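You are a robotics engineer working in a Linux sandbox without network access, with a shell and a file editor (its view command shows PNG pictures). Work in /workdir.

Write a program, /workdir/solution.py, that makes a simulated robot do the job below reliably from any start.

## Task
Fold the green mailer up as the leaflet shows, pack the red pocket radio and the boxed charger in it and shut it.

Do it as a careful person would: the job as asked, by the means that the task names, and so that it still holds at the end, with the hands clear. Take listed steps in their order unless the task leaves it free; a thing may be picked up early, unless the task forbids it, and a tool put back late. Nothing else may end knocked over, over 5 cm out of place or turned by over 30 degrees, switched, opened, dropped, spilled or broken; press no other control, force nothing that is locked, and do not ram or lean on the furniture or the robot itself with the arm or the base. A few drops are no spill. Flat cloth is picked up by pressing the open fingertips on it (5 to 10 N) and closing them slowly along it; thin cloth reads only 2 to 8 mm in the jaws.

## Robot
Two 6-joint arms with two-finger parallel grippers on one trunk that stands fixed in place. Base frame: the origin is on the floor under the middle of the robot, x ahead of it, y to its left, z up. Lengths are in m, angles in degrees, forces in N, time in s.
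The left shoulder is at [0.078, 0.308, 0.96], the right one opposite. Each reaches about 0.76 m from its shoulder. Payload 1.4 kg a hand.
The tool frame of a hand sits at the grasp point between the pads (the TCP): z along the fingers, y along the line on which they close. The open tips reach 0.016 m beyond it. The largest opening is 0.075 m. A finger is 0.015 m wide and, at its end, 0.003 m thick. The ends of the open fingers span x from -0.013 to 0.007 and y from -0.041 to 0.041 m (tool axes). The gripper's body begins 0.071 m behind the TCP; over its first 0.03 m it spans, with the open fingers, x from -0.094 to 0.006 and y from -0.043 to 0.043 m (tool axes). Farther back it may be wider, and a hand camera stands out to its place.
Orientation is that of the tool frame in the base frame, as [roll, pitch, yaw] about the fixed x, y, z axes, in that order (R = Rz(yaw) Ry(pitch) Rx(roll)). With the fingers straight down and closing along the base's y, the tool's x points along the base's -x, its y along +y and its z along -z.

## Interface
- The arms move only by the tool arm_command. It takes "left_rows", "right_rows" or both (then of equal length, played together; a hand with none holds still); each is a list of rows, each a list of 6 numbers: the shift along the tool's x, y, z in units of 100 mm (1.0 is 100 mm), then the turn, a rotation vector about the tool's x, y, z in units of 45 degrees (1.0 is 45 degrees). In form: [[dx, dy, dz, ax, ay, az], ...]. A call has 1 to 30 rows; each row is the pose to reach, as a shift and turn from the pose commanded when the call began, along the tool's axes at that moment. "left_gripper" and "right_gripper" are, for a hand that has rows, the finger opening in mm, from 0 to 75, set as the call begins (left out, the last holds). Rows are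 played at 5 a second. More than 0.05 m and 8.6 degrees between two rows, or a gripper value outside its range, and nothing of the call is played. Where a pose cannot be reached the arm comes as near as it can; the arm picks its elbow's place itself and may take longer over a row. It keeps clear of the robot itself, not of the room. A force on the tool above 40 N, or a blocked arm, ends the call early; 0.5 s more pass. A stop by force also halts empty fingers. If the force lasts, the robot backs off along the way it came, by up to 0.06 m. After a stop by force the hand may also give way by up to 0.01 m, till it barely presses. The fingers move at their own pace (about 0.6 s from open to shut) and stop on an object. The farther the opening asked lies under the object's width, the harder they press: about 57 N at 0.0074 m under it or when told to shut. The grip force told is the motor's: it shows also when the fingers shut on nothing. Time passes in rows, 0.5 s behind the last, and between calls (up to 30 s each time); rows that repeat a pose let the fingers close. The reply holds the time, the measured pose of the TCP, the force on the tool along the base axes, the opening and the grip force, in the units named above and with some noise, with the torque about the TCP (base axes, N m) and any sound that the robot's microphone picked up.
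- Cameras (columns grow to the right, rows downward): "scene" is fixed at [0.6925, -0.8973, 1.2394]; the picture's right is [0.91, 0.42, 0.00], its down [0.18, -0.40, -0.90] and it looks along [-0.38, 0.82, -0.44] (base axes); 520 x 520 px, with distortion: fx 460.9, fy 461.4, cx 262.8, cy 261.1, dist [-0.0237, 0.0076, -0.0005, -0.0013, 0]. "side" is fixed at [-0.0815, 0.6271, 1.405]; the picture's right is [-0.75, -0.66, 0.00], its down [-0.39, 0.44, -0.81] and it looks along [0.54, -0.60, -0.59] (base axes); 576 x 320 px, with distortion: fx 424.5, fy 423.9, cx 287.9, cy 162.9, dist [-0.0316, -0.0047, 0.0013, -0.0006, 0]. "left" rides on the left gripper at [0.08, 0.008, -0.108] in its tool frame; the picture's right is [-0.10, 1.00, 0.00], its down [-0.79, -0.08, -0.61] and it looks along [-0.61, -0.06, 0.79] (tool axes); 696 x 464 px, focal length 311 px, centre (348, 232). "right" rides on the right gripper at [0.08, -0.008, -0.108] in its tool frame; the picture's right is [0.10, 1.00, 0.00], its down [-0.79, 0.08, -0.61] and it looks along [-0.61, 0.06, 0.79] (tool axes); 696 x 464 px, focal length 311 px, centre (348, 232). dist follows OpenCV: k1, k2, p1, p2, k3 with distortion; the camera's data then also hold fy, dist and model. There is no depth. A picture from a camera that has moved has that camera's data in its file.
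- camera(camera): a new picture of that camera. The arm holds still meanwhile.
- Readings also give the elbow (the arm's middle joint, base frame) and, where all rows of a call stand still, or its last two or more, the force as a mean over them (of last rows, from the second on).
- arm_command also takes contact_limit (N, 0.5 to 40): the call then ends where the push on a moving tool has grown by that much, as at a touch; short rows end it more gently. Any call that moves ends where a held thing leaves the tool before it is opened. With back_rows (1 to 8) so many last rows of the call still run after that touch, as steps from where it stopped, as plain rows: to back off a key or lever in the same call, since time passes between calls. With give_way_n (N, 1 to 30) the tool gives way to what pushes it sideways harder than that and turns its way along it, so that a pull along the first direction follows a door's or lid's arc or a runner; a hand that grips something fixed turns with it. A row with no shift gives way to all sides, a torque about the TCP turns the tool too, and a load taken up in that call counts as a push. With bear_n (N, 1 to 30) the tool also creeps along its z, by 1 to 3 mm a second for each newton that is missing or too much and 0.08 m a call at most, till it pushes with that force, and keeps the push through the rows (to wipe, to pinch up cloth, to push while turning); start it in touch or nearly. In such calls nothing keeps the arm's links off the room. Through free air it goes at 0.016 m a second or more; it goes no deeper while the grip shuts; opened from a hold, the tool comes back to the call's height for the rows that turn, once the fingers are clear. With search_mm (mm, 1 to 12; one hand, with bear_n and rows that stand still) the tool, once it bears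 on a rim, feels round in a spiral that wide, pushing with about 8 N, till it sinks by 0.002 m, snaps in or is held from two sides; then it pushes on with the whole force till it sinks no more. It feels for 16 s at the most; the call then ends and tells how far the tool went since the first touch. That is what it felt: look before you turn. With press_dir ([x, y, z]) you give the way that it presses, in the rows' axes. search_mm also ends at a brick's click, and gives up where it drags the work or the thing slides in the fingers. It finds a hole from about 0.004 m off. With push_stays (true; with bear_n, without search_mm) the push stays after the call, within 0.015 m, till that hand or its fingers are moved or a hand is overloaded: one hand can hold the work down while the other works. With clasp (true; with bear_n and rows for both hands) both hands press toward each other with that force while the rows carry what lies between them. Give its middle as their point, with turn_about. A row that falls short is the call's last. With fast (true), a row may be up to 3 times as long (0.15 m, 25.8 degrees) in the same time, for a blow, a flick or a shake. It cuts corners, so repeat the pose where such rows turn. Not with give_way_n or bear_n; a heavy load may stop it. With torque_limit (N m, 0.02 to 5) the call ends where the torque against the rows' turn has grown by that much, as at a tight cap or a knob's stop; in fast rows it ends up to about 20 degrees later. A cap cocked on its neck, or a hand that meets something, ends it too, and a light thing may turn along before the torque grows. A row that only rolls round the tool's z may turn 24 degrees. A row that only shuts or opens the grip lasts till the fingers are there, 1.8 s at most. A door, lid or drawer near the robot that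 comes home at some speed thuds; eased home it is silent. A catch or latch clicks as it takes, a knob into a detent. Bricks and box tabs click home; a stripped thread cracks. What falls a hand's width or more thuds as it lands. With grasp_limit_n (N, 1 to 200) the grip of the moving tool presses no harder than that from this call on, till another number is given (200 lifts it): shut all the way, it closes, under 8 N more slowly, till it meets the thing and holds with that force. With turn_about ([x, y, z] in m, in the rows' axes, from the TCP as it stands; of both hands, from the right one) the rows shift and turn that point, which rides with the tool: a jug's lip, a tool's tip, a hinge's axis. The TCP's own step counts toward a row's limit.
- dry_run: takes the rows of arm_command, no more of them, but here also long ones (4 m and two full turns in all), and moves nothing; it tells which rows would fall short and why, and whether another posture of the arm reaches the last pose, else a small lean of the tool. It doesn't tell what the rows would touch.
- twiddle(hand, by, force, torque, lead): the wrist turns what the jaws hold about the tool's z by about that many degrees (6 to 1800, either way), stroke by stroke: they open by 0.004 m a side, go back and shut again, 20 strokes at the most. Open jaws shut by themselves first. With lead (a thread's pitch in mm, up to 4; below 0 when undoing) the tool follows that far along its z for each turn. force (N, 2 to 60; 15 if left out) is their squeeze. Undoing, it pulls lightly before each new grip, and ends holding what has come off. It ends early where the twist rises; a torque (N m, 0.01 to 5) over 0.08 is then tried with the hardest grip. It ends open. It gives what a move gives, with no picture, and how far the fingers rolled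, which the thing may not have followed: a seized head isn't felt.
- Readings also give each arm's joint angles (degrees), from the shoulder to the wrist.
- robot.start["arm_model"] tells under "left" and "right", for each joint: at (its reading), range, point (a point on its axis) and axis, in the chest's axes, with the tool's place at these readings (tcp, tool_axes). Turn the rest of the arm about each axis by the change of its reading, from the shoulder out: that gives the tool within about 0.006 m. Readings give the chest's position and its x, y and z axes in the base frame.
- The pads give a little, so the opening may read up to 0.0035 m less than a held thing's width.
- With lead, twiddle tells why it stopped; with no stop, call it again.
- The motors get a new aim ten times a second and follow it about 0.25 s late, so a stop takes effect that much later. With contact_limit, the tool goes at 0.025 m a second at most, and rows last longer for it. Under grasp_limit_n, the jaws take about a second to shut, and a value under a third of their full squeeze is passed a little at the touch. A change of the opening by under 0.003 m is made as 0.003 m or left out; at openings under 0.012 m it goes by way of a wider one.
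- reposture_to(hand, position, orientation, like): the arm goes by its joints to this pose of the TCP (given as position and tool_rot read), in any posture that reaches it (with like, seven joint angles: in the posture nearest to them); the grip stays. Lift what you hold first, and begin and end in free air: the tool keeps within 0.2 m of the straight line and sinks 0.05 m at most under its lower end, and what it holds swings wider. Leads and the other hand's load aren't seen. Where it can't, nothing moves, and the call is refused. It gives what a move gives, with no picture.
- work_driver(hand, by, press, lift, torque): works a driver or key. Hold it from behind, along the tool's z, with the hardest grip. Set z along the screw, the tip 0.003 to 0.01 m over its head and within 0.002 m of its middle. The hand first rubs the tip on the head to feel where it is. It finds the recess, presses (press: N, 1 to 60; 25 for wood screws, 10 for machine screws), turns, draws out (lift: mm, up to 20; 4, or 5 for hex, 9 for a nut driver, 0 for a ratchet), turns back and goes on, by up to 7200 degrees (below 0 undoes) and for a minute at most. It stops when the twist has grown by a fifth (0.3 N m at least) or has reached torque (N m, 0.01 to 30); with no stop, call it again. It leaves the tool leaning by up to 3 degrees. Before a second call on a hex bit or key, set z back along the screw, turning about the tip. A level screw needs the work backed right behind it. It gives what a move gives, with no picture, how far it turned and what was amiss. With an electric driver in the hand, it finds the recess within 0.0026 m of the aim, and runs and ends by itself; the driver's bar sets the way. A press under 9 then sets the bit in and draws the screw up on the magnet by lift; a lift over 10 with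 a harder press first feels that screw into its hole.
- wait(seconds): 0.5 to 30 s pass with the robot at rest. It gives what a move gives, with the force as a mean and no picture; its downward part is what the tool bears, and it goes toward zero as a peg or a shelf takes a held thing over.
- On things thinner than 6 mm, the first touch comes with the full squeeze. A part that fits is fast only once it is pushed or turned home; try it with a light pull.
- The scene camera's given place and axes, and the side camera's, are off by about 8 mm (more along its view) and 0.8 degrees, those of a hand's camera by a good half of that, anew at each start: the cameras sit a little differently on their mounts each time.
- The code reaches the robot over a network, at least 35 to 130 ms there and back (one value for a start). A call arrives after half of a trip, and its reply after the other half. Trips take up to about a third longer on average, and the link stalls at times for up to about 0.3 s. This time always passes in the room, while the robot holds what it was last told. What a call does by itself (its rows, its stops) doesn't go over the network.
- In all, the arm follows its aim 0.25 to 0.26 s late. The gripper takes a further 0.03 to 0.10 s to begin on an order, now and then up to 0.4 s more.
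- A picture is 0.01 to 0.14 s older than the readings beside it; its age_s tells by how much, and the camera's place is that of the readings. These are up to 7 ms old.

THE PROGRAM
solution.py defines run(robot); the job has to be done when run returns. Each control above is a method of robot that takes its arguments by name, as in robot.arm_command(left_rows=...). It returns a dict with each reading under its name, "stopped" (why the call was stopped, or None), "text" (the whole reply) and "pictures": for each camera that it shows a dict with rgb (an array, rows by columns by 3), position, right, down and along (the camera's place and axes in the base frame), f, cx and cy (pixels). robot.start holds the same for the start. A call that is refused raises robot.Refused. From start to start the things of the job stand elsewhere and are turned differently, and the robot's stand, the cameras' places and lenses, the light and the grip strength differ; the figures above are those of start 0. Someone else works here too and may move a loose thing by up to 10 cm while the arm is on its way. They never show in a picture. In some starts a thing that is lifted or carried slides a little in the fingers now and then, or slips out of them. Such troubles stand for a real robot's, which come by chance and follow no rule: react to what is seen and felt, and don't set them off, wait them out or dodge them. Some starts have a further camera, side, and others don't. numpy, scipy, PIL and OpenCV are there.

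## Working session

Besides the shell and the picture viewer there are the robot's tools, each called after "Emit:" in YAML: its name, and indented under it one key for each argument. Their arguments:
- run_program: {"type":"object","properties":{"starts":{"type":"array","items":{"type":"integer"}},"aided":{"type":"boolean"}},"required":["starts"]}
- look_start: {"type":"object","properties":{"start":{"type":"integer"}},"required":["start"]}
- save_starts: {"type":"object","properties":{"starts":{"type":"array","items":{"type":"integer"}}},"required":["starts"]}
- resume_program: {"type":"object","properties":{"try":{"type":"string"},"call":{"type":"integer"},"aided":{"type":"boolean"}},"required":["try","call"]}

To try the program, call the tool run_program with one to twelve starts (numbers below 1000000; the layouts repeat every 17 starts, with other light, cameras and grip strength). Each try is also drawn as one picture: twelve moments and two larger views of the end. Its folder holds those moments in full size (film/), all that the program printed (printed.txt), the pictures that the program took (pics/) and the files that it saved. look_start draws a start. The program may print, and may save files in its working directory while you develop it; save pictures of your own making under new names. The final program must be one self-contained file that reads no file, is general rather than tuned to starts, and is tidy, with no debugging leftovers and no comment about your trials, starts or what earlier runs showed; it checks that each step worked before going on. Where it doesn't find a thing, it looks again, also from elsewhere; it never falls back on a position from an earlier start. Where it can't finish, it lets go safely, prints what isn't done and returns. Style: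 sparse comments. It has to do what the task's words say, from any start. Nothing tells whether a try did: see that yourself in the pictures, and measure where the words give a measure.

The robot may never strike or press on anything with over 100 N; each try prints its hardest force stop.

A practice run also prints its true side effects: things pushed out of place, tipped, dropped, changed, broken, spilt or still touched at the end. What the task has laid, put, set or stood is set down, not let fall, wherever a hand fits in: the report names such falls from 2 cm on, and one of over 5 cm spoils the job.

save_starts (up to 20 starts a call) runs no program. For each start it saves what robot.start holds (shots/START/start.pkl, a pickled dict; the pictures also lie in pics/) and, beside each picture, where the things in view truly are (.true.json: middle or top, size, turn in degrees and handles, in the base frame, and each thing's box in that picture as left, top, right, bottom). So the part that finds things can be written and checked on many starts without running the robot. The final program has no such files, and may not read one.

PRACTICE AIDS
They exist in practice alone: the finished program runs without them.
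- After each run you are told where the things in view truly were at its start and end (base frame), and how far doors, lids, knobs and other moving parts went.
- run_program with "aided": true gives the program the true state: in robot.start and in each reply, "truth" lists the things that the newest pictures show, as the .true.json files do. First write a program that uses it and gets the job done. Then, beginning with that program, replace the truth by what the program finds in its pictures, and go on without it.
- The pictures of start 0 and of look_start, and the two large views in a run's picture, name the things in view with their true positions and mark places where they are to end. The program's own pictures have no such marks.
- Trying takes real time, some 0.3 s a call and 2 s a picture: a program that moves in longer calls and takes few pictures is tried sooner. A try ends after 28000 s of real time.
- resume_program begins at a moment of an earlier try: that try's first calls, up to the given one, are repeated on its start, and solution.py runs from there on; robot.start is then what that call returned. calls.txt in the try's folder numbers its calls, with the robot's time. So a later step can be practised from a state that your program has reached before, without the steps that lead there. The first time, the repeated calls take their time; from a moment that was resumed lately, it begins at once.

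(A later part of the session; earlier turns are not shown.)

Emit:
run_program:
  starts: [52,54,55,56,58,63,60,57,69,62,64,66]
  aided: true

```text
start 52: the program ran to its end; ended at 1139 s after 620 calls; force stops 0; side effects: none; picture: runs/088_start52/film.png
truly, at the start (base frame, m): green mailer middle [0.384, 0.005, 0.741], turned -78.0 degrees; red pocket radio middle [0.618, -0.226, 0.749], turned -123.0 degrees; green mailer inside top [0.388, 0.006, 0.743], turned -78.0 degrees; boxed charger middle [0.407, 0.428, 0.748], turned 91.0 degrees; green mailer left inner wall middle [0.346, 0.187, 0.741], turned to -0.0 degrees (shut 90.0, open 0.0); green mailer left wall top middle [0.352, 0.157, 0.741], turned to -0.0 degrees (shut 90.0, open 0.0); green mailer left outer wall middle [0.359, 0.125, 0.741], turned to -0.0 degrees (shut 90.0, open 0.0); green mailer left front ear middle [0.284, 0.099, 0.741], turned to -0.0 degrees (shut 90.0, open 0.0); green mailer left back ear middle [0.438, 0.131, 0.741], turned to 0.0 degrees (shut 90.0, open 0.0); green mailer left lid wing middle [0.519, 0.139, 0.741], turned to 0.0 degrees (shut 90.0, open 0.0); green mailer front wall middle [0.306, -0.011, 0.741], turned to 0.0 degrees (shut 90.0, open 0.0); green mailer back wall middle [0.463, 0.022, 0.741], turned to -0.0 degrees (shut 90.0, open 0.0); green mailer lid middle [0.54, 0.038, 0.741], turned to -0.0 degrees (shut 90.0, open 0.0); green mailer tuck flap middle [0.614, 0.053, 0.741], turned to -0.0 degrees (shut 90.0, open 0.0); green mailer right front ear middle [0.33, -0.121, 0.741], turned to -0.0 degrees (shut 90.0, open 0.0); green mailer right inner wall middle [0.422, -0.177, 0.741], turned to -0.0 degrees (shut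 90.0, open 0.0)
truly, at the end (base frame, m): green mailer middle [0.363, -0.03, 0.741], turned -90.0 degrees; red pocket radio middle [0.373, -0.022, 0.752], turned -91.0 degrees; green mailer inside top [0.367, -0.03, 0.743], turned -90.0 degrees; boxed charger middle [0.372, -0.042, 0.769], turned -91.0 degrees; green mailer right wall top middle [0.363, -0.12, 0.799], turned to 94.8 degrees (shut 90.0, open 0.0); green mailer right front ear middle [0.333, -0.12, 0.769], turned to 89.4 degrees (shut 90.0, open 0.0); green mailer right outer wall middle [0.363, -0.124, 0.771], turned to 89.5 degrees (shut 90.0, open 0.0); green mailer right inner wall middle [0.363, -0.117, 0.771], turned to 84.5 degrees (shut 90.0, open 0.0); green mailer right lid wing middle [0.364, -0.112, 0.776], turned to 91.2 degrees (shut 90.0, open 0.0); green mailer left wall top middle [0.364, 0.06, 0.799], turned to 94.6 degrees (shut 90.0, open 0.0); green mailer left front ear middle [0.335, 0.06, 0.769], turned to 89.4 degrees (shut 90.0, open 0.0); green mailer left outer wall middle [0.364, 0.063, 0.771], turned to 89.5 degrees (shut 90.0, open 0.0); green mailer left inner wall middle [0.364, 0.056, 0.771], turned to 84.6 degrees (shut 90.0, open 0.0); green mailer left lid wing middle [0.365, 0.051, 0.776], turned to 91.6 degrees (shut 90.0, open 0.0); green mailer left back ear middle [0.392, 0.06, 0.769], turned to 89.5 degrees (shut 90.0, open 0.0); green mailer lid middle [0.364, -0.03, 0.797], turned to 91.3 degrees (shut 90.0, open 0.0)
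truly, parts that move: green mailer left inner wall turns from 90 (shut) to 0 (open) degrees: -0 at the start, -1.5 to 108.7 on the way, 84.6 at the end; green mailer left wall top turns from 90 (shut) to 0 (open) degrees: -0 at the start, -0.1 to 99.3 on the way, 94.6 at the end; green mailer left outer wall turns from 90 (shut) to 0 (open) degrees: -0 at the start, -0 to 90.4 on the way, 89.5 at the end; green mailer left front ear turns from 90 (shut) to 0 (open) degrees: -0 at the start, -23.7 to 171.9 on the way, 89.4 at the end; green mailer left back ear turns from 90 (shut) to 0 (open) degrees: 0 at the start, -24.5 to 155.8 on the way, 89.5 at the end; green mailer left lid wing turns from 90 (shut) to 0 (open) degrees: 0 at the start, -0.2 to 170.9 on the way, 91.6 at the end; green mailer front wall turns from 90 (shut) to 0 (open) degrees: 0 at the start, 0 to 145.2 on the way, 89.1 at the end; green mailer back wall turns from 90 (shut) to 0 (open) degrees: -0 at the start, -0 to 148.1 on the way, 91.3 at the end
#428 MISSED radio w0.0 dz-2.8
#446 ASTRAY ['right'] [np.float64(2.0216653947763987)]
DONE 620 1787

start 54: the program ran to its end; ended at 1080 s after 587 calls; force stops 0; side effects: none; picture: runs/088_start54/film.png
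truly, at the start (base frame, m): green mailer middle [0.428, 0.019, 0.741], turned -82.0 degrees; red pocket radio middle [0.429, -0.363, 0.749], turned 87.0 degrees; green mailer inside top [0.432, 0.02, 0.743], turned -82.0 degrees; boxed charger middle [0.352, 0.433, 0.748], turned -139.0 degrees; green mailer left wall top middle [0.406, 0.173, 0.741], turned to -0.0 degrees (shut 90.0, open 0.0); green mailer left inner wall middle [0.401, 0.204, 0.741], turned to -0.0 degrees (shut 90.0, open 0.0); green mailer right front ear middle [0.365, -0.103, 0.741], turned to -0.0 degrees (shut 90.0, open 0.0); green mailer left front ear middle [0.333, 0.12, 0.741], turned to -0.0 degrees (shut 90.0, open 0.0); green mailer left outer wall middle [0.41, 0.141, 0.741], turned to -0.0 degrees (shut 90.0, open 0.0); green mailer front wall middle [0.348, 0.008, 0.741], turned to 0.0 degrees (shut 90.0, open 0.0); green mailer right outer wall middle [0.445, -0.102, 0.741], turned to -0.0 degrees (shut 90.0, open 0.0); green mailer left back ear middle [0.49, 0.142, 0.741], turned to 0.0 degrees (shut 90.0, open 0.0); green mailer right wall top middle [0.449, -0.134, 0.741], turned to -0.0 degrees (shut 90.0, open 0.0); green mailer right inner wall middle [0.454, -0.165, 0.741], turned to -0.0 degrees (shut 90.0, open 0.0); green mailer right back ear middle [0.522, -0.081, 0.741], turned to 0.0 degrees (shut 90.0, open 0.0); green mailer back wall middle [0.507, 0.031, 0.741], turned to -0.0 degrees (shut 90.0, open 0.0)
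truly, at the end (base frame, m): green mailer middle [0.368, -0.039, 0.741], turned -90.0 degrees; red pocket radio middle [0.376, -0.029, 0.752], turned -89.0 degrees; green mailer inside top [0.372, -0.039, 0.743], turned -90.0 degrees; boxed charger middle [0.378, -0.05, 0.769], turned 90.0 degrees; green mailer right wall top middle [0.369, -0.129, 0.799], turned to 94.8 degrees (shut 90.0, open 0.0); leaflet middle [0.622, 0.389, 0.873], turned -86.0 degrees; green mailer right front ear middle [0.339, -0.129, 0.769], turned to 89.4 degrees (shut 90.0, open 0.0); green mailer right outer wall middle [0.369, -0.132, 0.771], turned to 89.5 degrees (shut 90.0, open 0.0); green mailer right inner wall middle [0.369, -0.125, 0.771], turned to 84.5 degrees (shut 90.0, open 0.0); green mailer right lid wing middle [0.37, -0.12, 0.776], turned to 91.0 degrees (shut 90.0, open 0.0); green mailer right back ear middle [0.397, -0.129, 0.769], turned to 89.5 degrees (shut 90.0, open 0.0); green mailer left wall top middle [0.368, 0.051, 0.799], turned to 94.8 degrees (shut 90.0, open 0.0); green mailer left front ear middle [0.338, 0.051, 0.769], turned to 89.4 degrees (shut 90.0, open 0.0); green mailer left outer wall middle [0.368, 0.055, 0.771], turned to 89.5 degrees (shut 90.0, open 0.0); green mailer left inner wall middle [0.368, 0.048, 0.771], turned to 84.5 degrees (shut 90.0, open 0.0); green mailer left lid wing middle [0.369, 0.042, 0.776], turned to 92.7 degrees (shut 90.0, open 0.0)
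truly, parts that move: green mailer left wall top turns from 90 (shut) to 0 (open) degrees: -0 at the start, -0 to 99.3 on the way, 94.8 at the end; green mailer left inner wall turns from 90 (shut) to 0 (open) degrees: -0 at the start, -2 to 108.8 on the way, 84.5 at the end; green mailer right front ear turns from 90 (shut) to 0 (open) degrees: -0 at the start, -21.5 to 171.3 on the way, 89.4 at the end; green mailer left front ear turns from 90 (shut) to 0 (open) degrees: -0 at the start, -21.5 to 168 on the way, 89.4 at the end; green mailer left outer wall turns from 90 (shut) to 0 (open) degrees: -0 at the start, -0 to 90.4 on the way, 89.5 at the end; green mailer front wall turns from 90 (shut) to 0 (open) degrees: 0 at the start, 0 to 144.4 on the way, 89.1 at the end; green mailer right outer wall turns from 90 (shut) to 0 (open) degrees: -0 at the start, -0 to 90.4 on the way, 89.5 at the end; green mailer left back ear turns from 90 (shut) to 0 (open) degrees: 0 at the start, -24.5 to 155.1 on the way, 89.5 at the end
DONE 587 1706

start 55: the program ran to its end; ended at 1054 s after 586 calls; force stops 0; side effects: none; picture: runs/088_start55/film.png
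truly, at the start (base frame, m): green mailer middle [0.424, 0.078, 0.741], turned -96.0 degrees; red pocket radio middle [0.549, -0.263, 0.749], turned 76.0 degrees; green mailer inside top [0.428, 0.078, 0.743], turned -96.0 degrees; boxed charger middle [0.523, 0.371, 0.748], turned 39.0 degrees; green mailer right front ear middle [0.334, -0.026, 0.741], turned to -0.0 degrees (shut 90.0, open 0.0); green mailer right inner wall middle [0.406, -0.107, 0.741], turned to -0.0 degrees (shut 90.0, open 0.0); green mailer right wall top middle [0.409, -0.076, 0.741], turned to -0.0 degrees (shut 90.0, open 0.0); green mailer right outer wall middle [0.412, -0.043, 0.741], turned to -0.0 degrees (shut 90.0, open 0.0); green mailer right back ear middle [0.492, -0.041, 0.741], turned to 0.0 degrees (shut 90.0, open 0.0); green mailer front wall middle [0.344, 0.086, 0.741], turned to 0.0 degrees (shut 90.0, open 0.0); green mailer back wall middle [0.504, 0.071, 0.741], turned to -0.0 degrees (shut 90.0, open 0.0); green mailer right lid wing middle [0.573, -0.04, 0.741], turned to 0.0 degrees (shut 90.0, open 0.0); green mailer left front ear middle [0.356, 0.198, 0.741], turned to -0.0 degrees (shut 90.0, open 0.0); green mailer lid middle [0.583, 0.063, 0.741], turned to -0.0 degrees (shut 90.0, open 0.0); green mailer left outer wall middle [0.436, 0.2, 0.741], turned to -0.0 degrees (shut 90.0, open 0.0); green mailer left inner wall middle [0.442, 0.264, 0.741], turned to -0.0 degrees (shut 90.0, open 0.0)
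truly, at the end (base frame, m): green mailer middle [0.371, -0.03, 0.741], turned -86.0 degrees; red pocket radio middle [0.379, -0.017, 0.752], turned -86.0 degrees; green mailer inside top [0.375, -0.029, 0.743], turned -86.0 degrees; boxed charger middle [0.377, -0.04, 0.769], turned -87.0 degrees; green mailer right wall top middle [0.377, -0.12, 0.799], turned to 94.8 degrees (shut 90.0, open 0.0); green mailer right front ear middle [0.347, -0.121, 0.769], turned to 89.4 degrees (shut 90.0, open 0.0); green mailer right outer wall middle [0.377, -0.123, 0.771], turned to 89.5 degrees (shut 90.0, open 0.0); green mailer right inner wall middle [0.377, -0.116, 0.771], turned to 84.5 degrees (shut 90.0, open 0.0); green mailer right lid wing middle [0.377, -0.11, 0.776], turned to 92.5 degrees (shut 90.0, open 0.0); green mailer right back ear middle [0.405, -0.118, 0.769], turned to 89.5 degrees (shut 90.0, open 0.0); green mailer left wall top middle [0.365, 0.06, 0.799], turned to 94.8 degrees (shut 90.0, open 0.0); green mailer left outer wall middle [0.364, 0.064, 0.771], turned to 89.6 degrees (shut 90.0, open 0.0); green mailer left front ear middle [0.335, 0.058, 0.769], turned to 89.4 degrees (shut 90.0, open 0.0); green mailer left inner wall middle [0.365, 0.057, 0.771], turned to 84.5 degrees (shut 90.0, open 0.0); green mailer left lid wing middle [0.366, 0.052, 0.776], turned to 91.5 degrees (shut 90.0, open 0.0); green mailer left back ear middle [0.393, 0.062, 0.769], turned to 89.5 degrees (shut 90.0, open 0.0)
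truly, parts that move: green mailer right front ear turns from 90 (shut) to 0 (open) degrees: -0 at the start, -26.2 to 171.9 on the way, 89.4 at the end; green mailer right inner wall turns from 90 (shut) to 0 (open) degrees: -0 at the start, -1.3 to 108.9 on the way, 84.5 at the end; green mailer right wall top turns from 90 (shut) to 0 (open) degrees: -0 at the start, -0 to 112.6 on the way, 94.8 at the end; green mailer right outer wall turns from 90 (shut) to 0 (open) degrees: -0 at the start, -0 to 90.4 on the way, 89.5 at the end; green mailer right back ear turns from 90 (shut) to 0 (open) degrees: 0 at the start, -22.8 to 155.6 on the way, 89.5 at the end; green mailer front wall turns from 90 (shut) to 0 (open) degrees: 0 at the start, 0 to 146.1 on the way, 89.1 at the end; green mailer back wall turns from 90 (shut) to 0 (open) degrees: -0 at the start, -0 to 147.4 on the way, 91.3 at the end; green mailer right lid wing turns from 90 (shut) to 0 (open) degrees: 0 at the start, -0.3 to 172 on the way, 92.5 at the end
DONE 586 1698

start 56: the program ran to its end; ended at 1071 s after 582 calls; force stops 0; side effects: none; picture: runs/088_start56/film.png
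truly, at the start (base frame, m): green mailer middle [0.385, -0.174, 0.741], turned -128.0 degrees; red pocket radio middle [0.474, -0.438, 0.749], turned 69.0 degrees; green mailer inside top [0.388, -0.177, 0.743], turned -128.0 degrees; boxed charger middle [0.427, 0.116, 0.748], turned 74.0 degrees; green mailer front wall middle [0.322, -0.125, 0.741], turned to 0.0 degrees (shut 90.0, open 0.0); green mailer left front ear middle [0.392, -0.037, 0.741], turned to -0.0 degrees (shut 90.0, open 0.0); green mailer right front ear middle [0.254, -0.214, 0.741], turned to -0.0 degrees (shut 90.0, open 0.0); green mailer left outer wall middle [0.461, -0.078, 0.741], turned to -0.0 degrees (shut 90.0, open 0.0); green mailer left wall top middle [0.481, -0.052, 0.741], turned to -0.0 degrees (shut 90.0, open 0.0); green mailer left inner wall middle [0.5, -0.028, 0.741], turned to -0.0 degrees (shut 90.0, open 0.0); green mailer right outer wall middle [0.31, -0.271, 0.741], turned to -0.0 degrees (shut 90.0, open 0.0); green mailer left back ear middle [0.517, -0.135, 0.741], turned to 0.0 degrees (shut 90.0, open 0.0); green mailer back wall middle [0.449, -0.224, 0.741], turned to -0.0 degrees (shut 90.0, open 0.0); green mailer right wall top middle [0.29, -0.296, 0.741], turned to -0.0 degrees (shut 90.0, open 0.0); green mailer right inner wall middle [0.27, -0.321, 0.741], turned to 0.0 degrees (shut 90.0, open 0.0); green mailer right back ear middle [0.378, -0.311, 0.741], turned to 0.0 degrees (shut 90.0, open 0.0)
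truly, at the end (base frame, m): green mailer middle [0.374, -0.023, 0.741], turned -88.0 degrees; red pocket radio middle [0.383, -0.014, 0.752], turned -88.0 degrees; green mailer inside top [0.378, -0.023, 0.743], turned -88.0 degrees; boxed charger middle [0.38, -0.035, 0.769], turned 91.0 degrees; green mailer right wall top middle [0.378, -0.113, 0.799], turned to 94.8 degrees (shut 90.0, open 0.0); green mailer right front ear middle [0.349, -0.114, 0.769], turned to 89.4 degrees (shut 90.0, open 0.0); green mailer right outer wall middle [0.379, -0.117, 0.771], turned to 89.5 degrees (shut 90.0, open 0.0); green mailer right inner wall middle [0.378, -0.109, 0.771], turned to 84.4 degrees (shut 90.0, open 0.0); green mailer right lid wing middle [0.379, -0.104, 0.776], turned to 93.4 degrees (shut 90.0, open 0.0); green mailer right back ear middle [0.407, -0.112, 0.769], turned to 89.5 degrees (shut 90.0, open 0.0); green mailer left wall top middle [0.371, 0.067, 0.799], turned to 94.8 degrees (shut 90.0, open 0.0); green mailer left front ear middle [0.341, 0.066, 0.769], turned to 89.4 degrees (shut 90.0, open 0.0); green mailer left outer wall middle [0.37, 0.07, 0.771], turned to 89.6 degrees (shut 90.0, open 0.0); green mailer left inner wall middle [0.371, 0.063, 0.771], turned to 84.5 degrees (shut 90.0, open 0.0); green mailer left lid wing middle [0.372, 0.059, 0.776], turned to 90.7 degrees (shut 90.0, open 0.0); green mailer left back ear middle [0.399, 0.068, 0.769], turned to 89.5 degrees (shut 90.0, open 0.0)
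truly, parts that move: green mailer front wall turns from 90 (shut) to 0 (open) degrees: 0 at the start, 0 to 147.1 on the way, 89.1 at the end; green mailer left front ear turns from 90 (shut) to 0 (open) degrees: -0 at the start, -27.9 to 169.8 on the way, 89.4 at the end; green mailer right front ear turns from 90 (shut) to 0 (open) degrees: -0 at the start, -27.9 to 169.6 on the way, 89.4 at the end; green mailer left outer wall turns from 90 (shut) to 0 (open) degrees: -0 at the start, -0 to 90.4 on the way, 89.6 at the end; green mailer left wall top turns from 90 (shut) to 0 (open) degrees: -0 at the start, -0 to 99.1 on the way, 94.8 at the end; green mailer left inner wall turns from 90 (shut) to 0 (open) degrees: -0 at the start, -0.8 to 109 on the way, 84.5 at the end; green mailer right outer wall turns from 90 (shut) to 0 (open) degrees: -0 at the start, -0 to 90.4 on the way, 89.5 at the end; green mailer left back ear turns from 90 (shut) to 0 (open) degrees: 0 at the start, -25.3 to 156.5 on the way, 89.5 at the end
#428 ASTRAY ['right'] [np.float64(1.5897246168767296)]
DONE 582 1687

start 58: the program ran to its end; ended at 1080 s after 600 calls; force stops 0; side effects: none; picture: runs/088_start58/film.png
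truly, at the start (base frame, m): green mailer middle [0.309, -0.064, 0.741], turned 143.0 degrees; red pocket radio middle [0.282, -0.352, 0.749], turned -169.0 degrees; green mailer inside top [0.307, -0.067, 0.743], turned 143.0 degrees; boxed charger middle [0.287, 0.228, 0.748], turned 105.0 degrees; green mailer right front ear middle [0.267, 0.067, 0.741], turned to -0.0 degrees (shut 90.0, open 0.0); green mailer front wall middle [0.357, 0.001, 0.741], turned to 0.0 degrees (shut 90.0, open 0.0); green mailer left lid wing middle [0.296, -0.253, 0.741], turned to 0.0 degrees (shut 90.0, open 0.0); green mailer left back ear middle [0.352, -0.194, 0.741], turned to 0.0 degrees (shut 90.0, open 0.0); green mailer right outer wall middle [0.211, 0.01, 0.741], turned to -0.0 degrees (shut 90.0, open 0.0); green mailer right wall top middle [0.185, 0.029, 0.741], turned to -0.0 degrees (shut 90.0, open 0.0); green mailer lid middle [0.214, -0.192, 0.741], turned to -0.0 degrees (shut 90.0, open 0.0); green mailer right inner wall middle [0.16, 0.048, 0.741], turned to -0.0 degrees (shut 90.0, open 0.0); green mailer back wall middle [0.261, -0.128, 0.741], turned to -0.0 degrees (shut 90.0, open 0.0); green mailer tuck flap middle [0.169, -0.252, 0.741], turned to -0.0 degrees (shut 90.0, open 0.0); green mailer left outer wall middle [0.408, -0.137, 0.741], turned to -0.0 degrees (shut 90.0, open 0.0); green mailer left wall top middle [0.434, -0.156, 0.741], turned to -0.0 degrees (shut 90.0, open 0.0)
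truly, at the end (base frame, m): green mailer middle [0.38, -0.027, 0.741], turned -89.0 degrees; red pocket radio middle [0.388, -0.017, 0.752], turned -89.0 degrees; green mailer inside top [0.384, -0.027, 0.743], turned -89.0 degrees; boxed charger middle [0.389, -0.042, 0.769], turned 90.0 degrees; leaflet middle [0.524, 0.32, 0.873], turned -80.0 degrees; green mailer right wall top middle [0.382, -0.117, 0.799], turned to 94.8 degrees (shut 90.0, open 0.0); green mailer right front ear middle [0.353, -0.117, 0.769], turned to 89.4 degrees (shut 90.0, open 0.0); green mailer right outer wall middle [0.382, -0.12, 0.771], turned to 89.5 degrees (shut 90.0, open 0.0); green mailer right inner wall middle [0.382, -0.113, 0.771], turned to 84.4 degrees (shut 90.0, open 0.0); green mailer right lid wing middle [0.383, -0.108, 0.776], turned to 92.6 degrees (shut 90.0, open 0.0); green mailer right back ear middle [0.411, -0.116, 0.769], turned to 89.5 degrees (shut 90.0, open 0.0); green mailer left wall top middle [0.378, 0.064, 0.799], turned to 94.5 degrees (shut 90.0, open 0.0); green mailer left front ear middle [0.349, 0.063, 0.769], turned to 89.4 degrees (shut 90.0, open 0.0); green mailer left outer wall middle [0.378, 0.067, 0.771], turned to 89.5 degrees (shut 90.0, open 0.0); green mailer left inner wall middle [0.378, 0.06, 0.771], turned to 84.8 degrees (shut 90.0, open 0.0); green mailer left lid wing middle [0.379, 0.055, 0.776], turned to 91.1 degrees (shut 90.0, open 0.0)
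truly, parts that move: green mailer right front ear turns from 90 (shut) to 0 (open) degrees: -0 at the start, -20.9 to 172 on the way, 89.4 at the end; green mailer front wall turns from 90 (shut) to 0 (open) degrees: 0 at the start, -1.2 to 144.2 on the way, 89.1 at the end; green mailer left lid wing turns from 90 (shut) to 0 (open) degrees: 0 at the start, -0.9 to 171.3 on the way, 91.1 at the end; green mailer left back ear turns from 90 (shut) to 0 (open) degrees: 0 at the start, -22.2 to 154.1 on the way, 89.5 at the end; green mailer right outer wall turns from 90 (shut) to 0 (open) degrees: -0 at the start, -0 to 90.4 on the way, 89.5 at the end; green mailer right wall top turns from 90 (shut) to 0 (open) degrees: -0 at the start, -3.2 to 108.3 on the way, 94.8 at the end; green mailer lid turns from 90 (shut) to 0 (open) degrees: -0 at the start, -5.7 to 91.3 on the way, 91.3 at the end; green mailer right inner wall turns from 90 (shut) to 0 (open) degrees: -0 at the start, -1.4 to 108.6 on the way, 84.4 at the end
DONE 600 1688

start 63: the program ran to its end; ended at 1075 s after 582 calls; force stops 0; side effects: none; picture: runs/088_start63/film.png
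truly, at the start (base frame, m): green mailer middle [0.495, -0.19, 0.741], turned 123.0 degrees; red pocket radio middle [0.411, -0.461, 0.749], turned 128.0 degrees; green mailer inside top [0.491, -0.192, 0.743], turned 123.0 degrees; boxed charger middle [0.497, 0.114, 0.748], turned -28.0 degrees; green mailer tuck flap middle [0.298, -0.318, 0.741], turned to -0.0 degrees (shut 90.0, open 0.0); green mailer lid middle [0.361, -0.277, 0.741], turned to -0.0 degrees (shut 90.0, open 0.0); green mailer left lid wing middle [0.417, -0.363, 0.741], turned to 0.0 degrees (shut 90.0, open 0.0); green mailer right lid wing middle [0.304, -0.19, 0.741], turned to 0.0 degrees (shut 90.0, open 0.0); green mailer back wall middle [0.427, -0.234, 0.741], turned to -0.0 degrees (shut 90.0, open 0.0); green mailer left back ear middle [0.49, -0.327, 0.741], turned to 0.0 degrees (shut 90.0, open 0.0); green mailer right back ear middle [0.367, -0.139, 0.741], turned to 0.0 degrees (shut 90.0, open 0.0); green mailer left outer wall middle [0.561, -0.292, 0.741], turned to -0.0 degrees (shut 90.0, open 0.0); green mailer left wall top middle [0.579, -0.319, 0.741], turned to -0.0 degrees (shut 90.0, open 0.0); green mailer right outer wall middle [0.428, -0.087, 0.741], turned to -0.0 degrees (shut 90.0, open 0.0); green mailer left inner wall middle [0.596, -0.346, 0.741], turned to -0.0 degrees (shut 90.0, open 0.0); green mailer right wall top middle [0.41, -0.06, 0.741], turned to -0.0 degrees (shut 90.0, open 0.0)
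truly, at the end (base frame, m): green mailer middle [0.377, -0.033, 0.741], turned -88.0 degrees; red pocket radio middle [0.384, -0.024, 0.752], turned -87.0 degrees; green mailer inside top [0.381, -0.033, 0.743], turned -88.0 degrees; boxed charger middle [0.383, -0.042, 0.769], turned -89.0 degrees; green mailer right wall top middle [0.38, -0.123, 0.799], turned to 94.5 degrees (shut 90.0, open 0.0); green mailer right outer wall middle [0.38, -0.126, 0.771], turned to 89.5 degrees (shut 90.0, open 0.0); green mailer right inner wall middle [0.38, -0.119, 0.771], turned to 84.8 degrees (shut 90.0, open 0.0); green mailer right lid wing middle [0.381, -0.114, 0.776], turned to 91.0 degrees (shut 90.0, open 0.0); green mailer right back ear middle [0.409, -0.122, 0.769], turned to 89.5 degrees (shut 90.0, open 0.0); green mailer left wall top middle [0.373, 0.057, 0.799], turned to 94.5 degrees (shut 90.0, open 0.0); green mailer left front ear middle [0.344, 0.056, 0.769], turned to 89.4 degrees (shut 90.0, open 0.0); green mailer left outer wall middle [0.373, 0.061, 0.771], turned to 89.5 degrees (shut 90.0, open 0.0); green mailer left inner wall middle [0.373, 0.053, 0.771], turned to 84.7 degrees (shut 90.0, open 0.0); green mailer left lid wing middle [0.375, 0.047, 0.776], turned to 94.7 degrees (shut 90.0, open 0.0); green mailer front wall middle [0.325, -0.035, 0.77], turned to 89.2 degrees (shut 90.0, open 0.0); green mailer left back ear middle [0.402, 0.058, 0.769], turned to 89.5 degrees (shut 90.0, open 0.0)
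truly, parts that move: green mailer tuck flap turns from 90 (shut) to 0 (open) degrees: -0 at the start, -1.1 to 110.3 on the way, 88.1 at the end; green mailer lid turns from 90 (shut) to 0 (open) degrees: -0 at the start, -3.1 to 91.5 on the way, 91.5 at the end; green mailer left lid wing turns from 90 (shut) to 0 (open) degrees: 0 at the start, -1.5 to 172 on the way, 94.7 at the end; green mailer right lid wing turns from 90 (shut) to 0 (open) degrees: 0 at the start, -0.8 to 170.2 on the way, 91 at the end; green mailer back wall turns from 90 (shut) to 0 (open) degrees: -0 at the start, -0 to 147.7 on the way, 91.2 at the end; green mailer left back ear turns from 90 (shut) to 0 (open) degrees: 0 at the start, -23.6 to 158.1 on the way, 89.5 at the end; green mailer right back ear turns from 90 (shut) to 0 (open) degrees: 0 at the start, -23.6 to 156.7 on the way, 89.5 at the end; green mailer left outer wall turns from 90 (shut) to 0 (open) degrees: -0 at the start, -0 to 90.4 on the way, 89.5 at the end
DONE 582 1663

start 60: the program ran to its end; ended at 1154 s after 628 calls; force stops 0; side effects: none; picture: runs/088_start60/film.png
truly, at the start (base frame, m): green mailer middle [0.449, 0.108, 0.741], turned -98.0 degrees; red pocket radio middle [0.499, -0.193, 0.749], turned 2.0 degrees; green mailer inside top [0.453, 0.107, 0.743], turned -98.0 degrees; boxed charger middle [0.429, 0.379, 0.748], turned 170.0 degrees; green mailer left front ear middle [0.386, 0.23, 0.741], turned to -0.0 degrees (shut 90.0, open 0.0); green mailer left outer wall middle [0.466, 0.229, 0.741], turned to -0.0 degrees (shut 90.0, open 0.0); green mailer left wall top middle [0.47, 0.261, 0.741], turned to -0.0 degrees (shut 90.0, open 0.0); green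 mailer front wall middle [0.369, 0.119, 0.741], turned to 0.0 degrees (shut 90.0, open 0.0); green mailer left inner wall middle [0.474, 0.293, 0.741], turned to -0.0 degrees (shut 90.0, open 0.0); green mailer left back ear middle [0.542, 0.208, 0.741], turned to 0.0 degrees (shut 90.0, open 0.0); green mailer back wall middle [0.528, 0.097, 0.741], turned to -0.0 degrees (shut 90.0, open 0.0); green mailer right front ear middle [0.355, 0.008, 0.741], turned to -0.0 degrees (shut 90.0, open 0.0); green mailer right outer wall middle [0.432, -0.013, 0.741], turned to -0.0 degrees (shut 90.0, open 0.0); green mailer left lid wing middle [0.621, 0.188, 0.741], turned to 0.0 degrees (shut 90.0, open 0.0); green mailer right wall top middle [0.427, -0.045, 0.741], turned to -0.0 degrees (shut 90.0, open 0.0); green mailer lid middle [0.607, 0.086, 0.741], turned to -0.0 degrees (shut 90.0, open 0.0)
truly, at the end (base frame, m): green mailer middle [0.375, -0.036, 0.741], turned -87.0 degrees; red pocket radio middle [0.383, -0.026, 0.752], turned 92.0 degrees; green mailer inside top [0.379, -0.036, 0.743], turned -87.0 degrees; boxed charger middle [0.38, -0.049, 0.769], turned 93.0 degrees; green mailer right wall top middle [0.379, -0.126, 0.799], turned to 94.8 degrees (shut 90.0, open 0.0); green mailer right front ear middle [0.35, -0.127, 0.769], turned to 89.4 degrees (shut 90.0, open 0.0); green mailer right outer wall middle [0.38, -0.129, 0.771], turned to 89.5 degrees (shut 90.0, open 0.0); green mailer right inner wall middle [0.379, -0.122, 0.771], turned to 84.4 degrees (shut 90.0, open 0.0); green mailer right lid wing middle [0.38, -0.117, 0.776], turned to 92.9 degrees (shut 90.0, open 0.0); green mailer left wall top middle [0.37, 0.054, 0.799], turned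 to 94.7 degrees (shut 90.0, open 0.0); green mailer left front ear middle [0.341, 0.053, 0.769], turned to 89.4 degrees (shut 90.0, open 0.0); green mailer left outer wall middle [0.37, 0.058, 0.771], turned to 89.5 degrees (shut 90.0, open 0.0); green mailer left inner wall middle [0.37, 0.05, 0.771], turned to 84.6 degrees (shut 90.0, open 0.0); green mailer front wall middle [0.323, -0.039, 0.77], turned to 89.1 degrees (shut 90.0, open 0.0); green mailer tuck flap middle [0.326, -0.038, 0.769], turned to 88.2 degrees (shut 90.0, open 0.0); green mailer left lid wing middle [0.371, 0.046, 0.776], turned to 89.9 degrees (shut 90.0, open 0.0)
truly, parts that move: green mailer left front ear turns from 90 (shut) to 0 (open) degrees: -0 at the start, -24.2 to 171.7 on the way, 89.4 at the end; green mailer left outer wall turns from 90 (shut) to 0 (open) degrees: -0 at the start, -0 to 90.6 on the way, 89.5 at the end; green mailer left wall top turns from 90 (shut) to 0 (open) degrees: -0 at the start, -0 to 95 on the way, 94.7 at the end; green mailer front wall turns from 90 (shut) to 0 (open) degrees: 0 at the start, 0 to 145.4 on the way, 89.1 at the end; green mailer left inner wall turns from 90 (shut) to 0 (open) degrees: -0 at the start, -0.9 to 109.1 on the way, 84.6 at the end; green mailer left back ear turns from 90 (shut) to 0 (open) degrees: 0 at the start, -24.3 to 154.8 on the way, 89.5 at the end; green mailer back wall turns from 90 (shut) to 0 (open) degrees: -0 at the start, -0 to 147.9 on the way, 91.3 at the end; green mailer right front ear turns from 90 (shut) to 0 (open) degrees: -0 at the start, -24.2 to 171.7 on the way, 89.4 at the end
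#147 ASTRAY ['right'] [np.float64(1.4770727607864131)]
#461 ASTRAY ['right'] [np.float64(1.5727790552513738)]
#467 MISSED radio w0.0 dz-3.2
DONE 628 1777

start 57: the program ran to its end; ended at 1091 s after 603 calls; force stops 0; side effects: none; picture: runs/088_start57/film.png
truly, at the start (base frame, m): green mailer middle [0.548, -0.133, 0.741], turned 53.0 degrees; red pocket radio middle [0.703, -0.307, 0.749], turned -6.0 degrees; green mailer inside top [0.545, -0.13, 0.743], turned 53.0 degrees; boxed charger middle [0.511, 0.251, 0.748], turned 159.0 degrees; green mailer tuck flap middle [0.361, 0.01, 0.741], turned to -0.0 degrees (shut 90.0, open 0.0); green mailer lid middle [0.421, -0.036, 0.741], turned to -0.0 degrees (shut 90.0, open 0.0); green mailer right lid wing middle [0.484, 0.046, 0.741], turned to 0.0 degrees (shut 90.0, open 0.0); green mailer left lid wing middle [0.358, -0.118, 0.741], turned to 0.0 degrees (shut 90.0, open 0.0); green mailer back wall middle [0.484, -0.084, 0.741], turned to -0.0 degrees (shut 90.0, open 0.0); green mailer right back ear middle [0.553, 0.004, 0.741], turned to 0.0 degrees (shut 90.0, open 0.0); green mailer left back ear middle [0.417, -0.174, 0.741], turned to 0.0 degrees (shut 90.0, open 0.0); green mailer left inner wall middle [0.435, -0.281, 0.741], turned to -0.0 degrees (shut 90.0, open 0.0); green mailer right outer wall middle [0.622, -0.036, 0.741], turned to -0.0 degrees (shut 90.0, open 0.0); green mailer right wall top middle [0.642, -0.01, 0.741], turned to -0.0 degrees (shut 90.0, open 0.0); green mailer right inner wall middle [0.661, 0.015, 0.741], turned to -0.0 degrees (shut 90.0, open 0.0); green mailer left wall top middle [0.454, -0.256, 0.741], turned to -0.0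 degrees (shut 90.0, open 0.0)
truly, at the end (base frame, m): green mailer middle [0.368, -0.039, 0.742], turned -89.0 degrees; red pocket radio middle [0.378, -0.029, 0.752], turned 91.0 degrees; green mailer inside top [0.372, -0.039, 0.743], turned -89.0 degrees; boxed charger middle [0.377, -0.051, 0.77], turned 90.0 degrees; green mailer right wall top middle [0.37, -0.129, 0.799], turned to 94.8 degrees (shut 90.0, open 0.0); green mailer right front ear middle [0.341, -0.13, 0.769], turned to 89.4 degrees (shut 90.0, open 0.0); green mailer right outer wall middle [0.37, -0.132, 0.771], turned to 89.5 degrees (shut 90.0, open 0.0); green mailer right inner wall middle [0.37, -0.125, 0.771], turned to 84.4 degrees (shut 90.0, open 0.0); green mailer right lid wing middle [0.371, -0.12, 0.776], turned to 92.9 degrees (shut 90.0, open 0.0); green mailer right back ear middle [0.398, -0.128, 0.769], turned to 89.5 degrees (shut 90.0, open 0.0); green mailer left wall top middle [0.367, 0.051, 0.799], turned to 94.8 degrees (shut 90.0, open 0.0); green mailer left front ear middle [0.337, 0.051, 0.769], turned to 89.4 degrees (shut 90.0, open 0.0); green mailer left outer wall middle [0.366, 0.055, 0.771], turned to 89.5 degrees (shut 90.0, open 0.0); green mailer left inner wall middle [0.367, 0.048, 0.771], turned to 84.5 degrees (shut 90.0, open 0.0); green mailer left lid wing middle [0.368, 0.044, 0.776], turned to 88.9 degrees (shut 90.0, open 0.0); green mailer left back ear middle [0.395, 0.052, 0.769], turned to 89.5 degrees (shut 90.0, open 0.0)
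truly, parts that move: green mailer tuck flap turns from 90 (shut) to 0 (open) degrees: -0 at the start, -1.4 to 125.1 on the way, 88.2 at the end; green mailer lid turns from 90 (shut) to 0 (open) degrees: -0 at the start, -2.5 to 91.3 on the way, 91.3 at the end; green mailer right lid wing turns from 90 (shut) to 0 (open) degrees: 0 at the start, -0.3 to 172 on the way, 92.9 at the end; green mailer left lid wing turns from 90 (shut) to 0 (open) degrees: 0 at the start, -1.3 to 167.6 on the way, 88.9 at the end; green mailer back wall turns from 90 (shut) to 0 (open) degrees: -0 at the start, -0 to 148.2 on the way, 91.3 at the end; green mailer right back ear turns from 90 (shut) to 0 (open) degrees: 0 at the start, -24.8 to 157.7 on the way, 89.5 at the end; green mailer left back ear turns from 90 (shut) to 0 (open) degrees: 0 at the start, -24.8 to 158 on the way, 89.5 at the end; green mailer left inner wall turns from 90 (shut) to 0 (open) degrees: -0 at the start, -0.7 to 108.5 on the way, 84.5 at the end
DONE 603 1704

start 69: the program ran to its end; ended at 1082 s after 588 calls; force stops 0; side effects: none; picture: runs/088_start69/film.png
truly, at the start (base frame, m): green mailer middle [0.384, 0.005, 0.741], turned -78.0 degrees; red pocket radio middle [0.618, -0.226, 0.749], turned -123.0 degrees; green mailer inside top [0.388, 0.006, 0.743], turned -78.0 degrees; boxed charger middle [0.406, 0.428, 0.748], turned 91.0 degrees; green mailer left inner wall middle [0.346, 0.188, 0.741], turned to -0.0 degrees (shut 90.0, open 0.0); green mailer left wall top middle [0.352, 0.157, 0.741], turned to -0.0 degrees (shut 90.0, open 0.0); green mailer left outer wall middle [0.359, 0.125, 0.741], turned to -0.0 degrees (shut 90.0, open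 0.0); green mailer left front ear middle [0.284, 0.099, 0.741], turned to -0.0 degrees (shut 90.0, open 0.0); green mailer left back ear middle [0.438, 0.131, 0.741], turned to 0.0 degrees (shut 90.0, open 0.0); green mailer left lid wing middle [0.519, 0.139, 0.741], turned to 0.0 degrees (shut 90.0, open 0.0); green mailer front wall middle [0.306, -0.011, 0.741], turned to 0.0 degrees (shut 90.0, open 0.0); green mailer back wall middle [0.463, 0.022, 0.741], turned to -0.0 degrees (shut 90.0, open 0.0); green mailer lid middle [0.54, 0.038, 0.741], turned to -0.0 degrees (shut 90.0, open 0.0); green mailer tuck flap middle [0.614, 0.053, 0.741], turned to -0.0 degrees (shut 90.0, open 0.0); green mailer right inner wall middle [0.422, -0.177, 0.741], turned to -0.0 degrees (shut 90.0, open 0.0); green mailer right front ear middle [0.33, -0.121, 0.741], turned to -0.0 degrees (shut 90.0, open 0.0)
truly, at the end (base frame, m): green mailer middle [0.36, -0.031, 0.741], turned -90.0 degrees; red pocket radio middle [0.369, -0.021, 0.752], turned -90.0 degrees; green mailer inside top [0.364, -0.031, 0.743], turned -90.0 degrees; boxed charger middle [0.37, -0.046, 0.769], turned -93.0 degrees; green mailer right wall top middle [0.36, -0.121, 0.799], turned to 94.8 degrees (shut 90.0, open 0.0); green mailer right front ear middle [0.331, -0.121, 0.769], turned to 89.4 degrees (shut 90.0, open 0.0); green mailer right outer wall middle [0.36, -0.124, 0.771], turned to 89.5 degrees (shut 90.0, open 0.0); green mailer right inner wall middle [0.36, -0.117, 0.771], turned to 84.5 degrees (shut 90.0, open 0.0); green mailer right lid wing middle [0.361, -0.112, 0.776], turned to 92.4 degrees (shut 90.0, open 0.0); green mailer right back ear middle [0.389, -0.121, 0.769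], turned to 89.5 degrees (shut 90.0, open 0.0); green mailer left wall top middle [0.359, 0.059, 0.799], turned to 94.8 degrees (shut 90.0, open 0.0); green mailer left front ear middle [0.33, 0.059, 0.769], turned to 89.4 degrees (shut 90.0, open 0.0); green mailer left outer wall middle [0.359, 0.063, 0.771], turned to 89.5 degrees (shut 90.0, open 0.0); green mailer left inner wall middle [0.359, 0.056, 0.771], turned to 84.5 degrees (shut 90.0, open 0.0); green mailer left lid wing middle [0.36, 0.05, 0.776], turned to 92.3 degrees (shut 90.0, open 0.0); green mailer left back ear middle [0.388, 0.059, 0.769], turned to 89.5 degrees (shut 90.0, open 0.0)
truly, parts that move: green mailer left inner wall turns from 90 (shut) to 0 (open) degrees: -0 at the start, -1.5 to 109 on the way, 84.5 at the end; green mailer left wall top turns from 90 (shut) to 0 (open) degrees: -0 at the start, -0 to 99.1 on the way, 94.8 at the end; green mailer left outer wall turns from 90 (shut) to 0 (open) degrees: -0 at the start, -0 to 90.4 on the way, 89.5 at the end; green mailer left front ear turns from 90 (shut) to 0 (open) degrees: -0 at the start, -25.7 to 170.9 on the way, 89.4 at the end; green mailer left back ear turns from 90 (shut) to 0 (open) degrees: 0 at the start, -23.5 to 159 on the way, 89.5 at the end; green mailer left lid wing turns from 90 (shut) to 0 (open) degrees: 0 at the start, 0 to 172 on the way, 92.3 at the end; green mailer front wall turns from 90 (shut) to 0 (open) degrees: 0 at the start, 0 to 145.9 on the way, 89.1 at the end; green mailer back wall turns from 90 (shut) to 0 (open) degrees: -0 at the start, -0 to 147.7 on the way, 91.3 at the end
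#426 MISSED radio w0.0 dz-4.1
DONE 588 1720

start 62: the program ran to its end; ended at 1069 s after 608 calls; force stops 0; side effects: none; picture: runs/088_start62/film.png
truly, at the start (base frame, m): green mailer middle [0.42, -0.029, 0.741], turned -69.0 degrees; red pocket radio middle [0.452, -0.304, 0.749], turned 5.0 degrees; green mailer inside top [0.424, -0.028, 0.743], turned -69.0 degrees; boxed charger middle [0.394, 0.233, 0.748], turned -154.0 degrees; green mailer left wall top middle [0.364, 0.115, 0.741], turned to -0.0 degrees (shut 90.0, open 0.0); green mailer left inner wall middle [0.352, 0.144, 0.741], turned to -0.0 degrees (shut 90.0, open 0.0); green mailer left front ear middle [0.306, 0.046, 0.741], turned to -0.0 degrees (shut 90.0, open 0.0); green mailer left outer wall middle [0.376, 0.085, 0.741], turned to -0.0 degrees (shut 90.0, open 0.0); green mailer left back ear middle [0.453, 0.104, 0.741], turned to 0.0 degrees (shut 90.0, open 0.0); green mailer front wall middle [0.346, -0.059, 0.741], turned to 0.0 degrees (shut 90.0, open 0.0); green mailer back wall middle [0.496, 0.0, 0.741], turned to -0.0 degrees (shut 90.0, open 0.0); green mailer left lid wing middle [0.531, 0.125, 0.741], turned to 0.0 degrees (shut 90.0, open 0.0); green mailer lid middle [0.569, 0.029, 0.741], turned to -0.0 degrees (shut 90.0, open 0.0); green mailer right front ear middle [0.388, -0.163, 0.741], turned to -0.0 degrees (shut 90.0, open 0.0); green mailer right outer wall middle [0.465, -0.143, 0.741], turned to -0.0 degrees (shut 90.0, open 0.0); green mailer right back ear middle [0.535, -0.105, 0.741], turned to 0.0 degrees (shut 90.0, open 0.0)
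truly, at the end (base frame, m): green mailer middle [0.368, -0.032, 0.741], turned -89.0 degrees; red pocket radio middle [0.379, -0.025, 0.752], turned 91.0 degrees; green mailer inside top [0.372, -0.031, 0.743], turned -89.0 degrees; boxed charger middle [0.38, -0.046, 0.769], turned 91.0 degrees; green mailer right wall top middle [0.37, -0.122, 0.799], turned to 94.7 degrees (shut 90.0, open 0.0); green mailer right front ear middle [0.34, -0.122, 0.769], turned to 89.4 degrees (shut 90.0, open 0.0); green mailer right outer wall middle [0.37, -0.125, 0.771], turned to 89.6 degrees (shut 90.0, open 0.0); green mailer right inner wall middle [0.37, -0.118, 0.771], turned to 84.5 degrees (shut 90.0, open 0.0); green mailer right lid wing middle [0.371, -0.113, 0.776], turned to 92.1 degrees (shut 90.0, open 0.0); green mailer right back ear middle [0.398, -0.121, 0.769], turned to 89.5 degrees (shut 90.0, open 0.0); leaflet middle [0.66, 0.366, 0.873], turned -82.0 degrees; green mailer left wall top middle [0.366, 0.059, 0.799], turned to 94.3 degrees (shut 90.0, open 0.0); green mailer left front ear middle [0.337, 0.058, 0.769], turned to 89.4 degrees (shut 90.0, open 0.0); green mailer left outer wall middle [0.366, 0.062, 0.771], turned to 89.5 degrees (shut 90.0, open 0.0); green mailer left inner wall middle [0.366, 0.055, 0.771], turned to 85.0 degrees (shut 90.0, open 0.0); green mailer left lid wing middle [0.367, 0.049, 0.776], turned to 93.8 degrees (shut 90.0, open 0.0)
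truly, parts that move: green mailer left wall top turns from 90 (shut) to 0 (open) degrees: -0 at the start, -0 to 99.3 on the way, 94.3 at the end; green mailer left inner wall turns from 90 (shut) to 0 (open) degrees: -0 at the start, -1.9 to 109.2 on the way, 85 at the end; green mailer left front ear turns from 90 (shut) to 0 (open) degrees: -0 at the start, -27.1 to 169.6 on the way, 89.4 at the end; green mailer left outer wall turns from 90 (shut) to 0 (open) degrees: -0 at the start, -0 to 90.4 on the way, 89.5 at the end; green mailer left back ear turns from 90 (shut) to 0 (open) degrees: 0 at the start, -22.8 to 156.3 on the way, 89.5 at the end; green mailer front wall turns from 90 (shut) to 0 (open) degrees: 0 at the start, 0 to 146.4 on the way, 89.1 at the end; green mailer back wall turns from 90 (shut) to 0 (open) degrees: -0 at the start, -0 to 147.4 on the way, 91.3 at the end; green mailer left lid wing turns from 90 (shut) to 0 (open) degrees: 0 at the start, -1.5 to 172 on the way, 93.8 at the end
DONE 608 1698

start 64: the program ran to its end; ended at 1178 s after 739 calls; force stops 0; side effects: none; picture: runs/088_start64/film.png
truly, at the start (base frame, m): green mailer middle [0.395, -0.043, 0.741], turned 150.0 degrees; red pocket radio middle [0.375, -0.462, 0.749], turned -123.0 degrees; green mailer inside top [0.393, -0.046, 0.743], turned 150.0 degrees; boxed charger middle [0.438, 0.331, 0.748], turned -108.0 degrees; green mailer right wall top middle [0.261, 0.035, 0.741], turned to -0.0 degrees (shut 90.0, open 0.0); green mailer right inner wall middle [0.234, 0.051, 0.741], turned to -0.0 degrees (shut 90.0, open 0.0); green mailer right outer wall middle [0.289, 0.019, 0.741], turned to -0.0 degrees (shut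 90.0, open 0.0); green mailer right front ear middle [0.338, 0.082, 0.741], turned to -0.0 degrees (shut 90.0, open 0.0); green mailer right back ear middle [0.258, -0.054, 0.741], turned to 0.0 degrees (shut 90.0, open 0.0); green mailer front wall middle [0.436, 0.026, 0.741], turned to 0.0 degrees (shut 90.0, open 0.0); green mailer right lid wing middle [0.225, -0.129, 0.741], turned to 0.0 degrees (shut 90.0, open 0.0); green mailer back wall middle [0.354, -0.113, 0.741], turned to -0.0 degrees (shut 90.0, open 0.0); green mailer lid middle [0.314, -0.181, 0.741], turned to -0.0 degrees (shut 90.0, open 0.0); green mailer left front ear middle [0.532, -0.032, 0.741], turned to -0.0 degrees (shut 90.0, open 0.0); green mailer tuck flap middle [0.276, -0.245, 0.741], turned to -0.0 degrees (shut 90.0, open 0.0); green mailer left outer wall middle [0.501, -0.105, 0.741], turned to -0.0 degrees (shut 90.0, open 0.0)
truly, at the end (base frame, m): green mailer middle [0.41, -0.039, 0.741], turned -114.0 degrees; red pocket radio middle [0.425, -0.036, 0.752], turned -109.0 degrees; green mailer inside top [0.414, -0.041, 0.743], turned -114.0 degrees; boxed charger middle [0.422, -0.057, 0.769], turned -108.0 degrees; green mailer tuck flap middle [0.359, -0.017, 0.854], turned to 43.2 degrees (shut 90.0, open 0.0); green mailer right lid wing middle [0.375, -0.112, 0.812], turned to 92.9 degrees (shut 90.0, open 0.0); green mailer right wall top middle [0.374, -0.122, 0.799], turned to 94.7 degrees (shut 90.0, open 0.0); green mailer left lid wing middle [0.44, 0.036, 0.812], turned to 92.6 degrees (shut 90.0, open 0.0); green mailer right front ear middle [0.348, -0.11, 0.769], turned to 89.5 degrees (shut 90.0, open 0.0); green mailer right outer wall middle [0.372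, -0.125, 0.771], turned to 89.6 degrees (shut 90.0, open 0.0); green mailer left wall top middle [0.447, 0.043, 0.799], turned to 94.3 degrees (shut 90.0, open 0.0); green mailer right inner wall middle [0.375, -0.118, 0.771], turned to 84.6 degrees (shut 90.0, open 0.0); green mailer lid middle [0.419, -0.043, 0.829], turned to 53.0 degrees (shut 90.0, open 0.0); green mailer left front ear middle [0.42, 0.055, 0.769], turned to 89.5 degrees (shut 90.0, open 0.0); green mailer right back ear middle [0.4, -0.133, 0.769], turned to 89.5 degrees (shut 90.0, open 0.0); green mailer front wall middle [0.363, -0.019, 0.77], turned to 90.8 degrees (shut 90.0, open 0.0)
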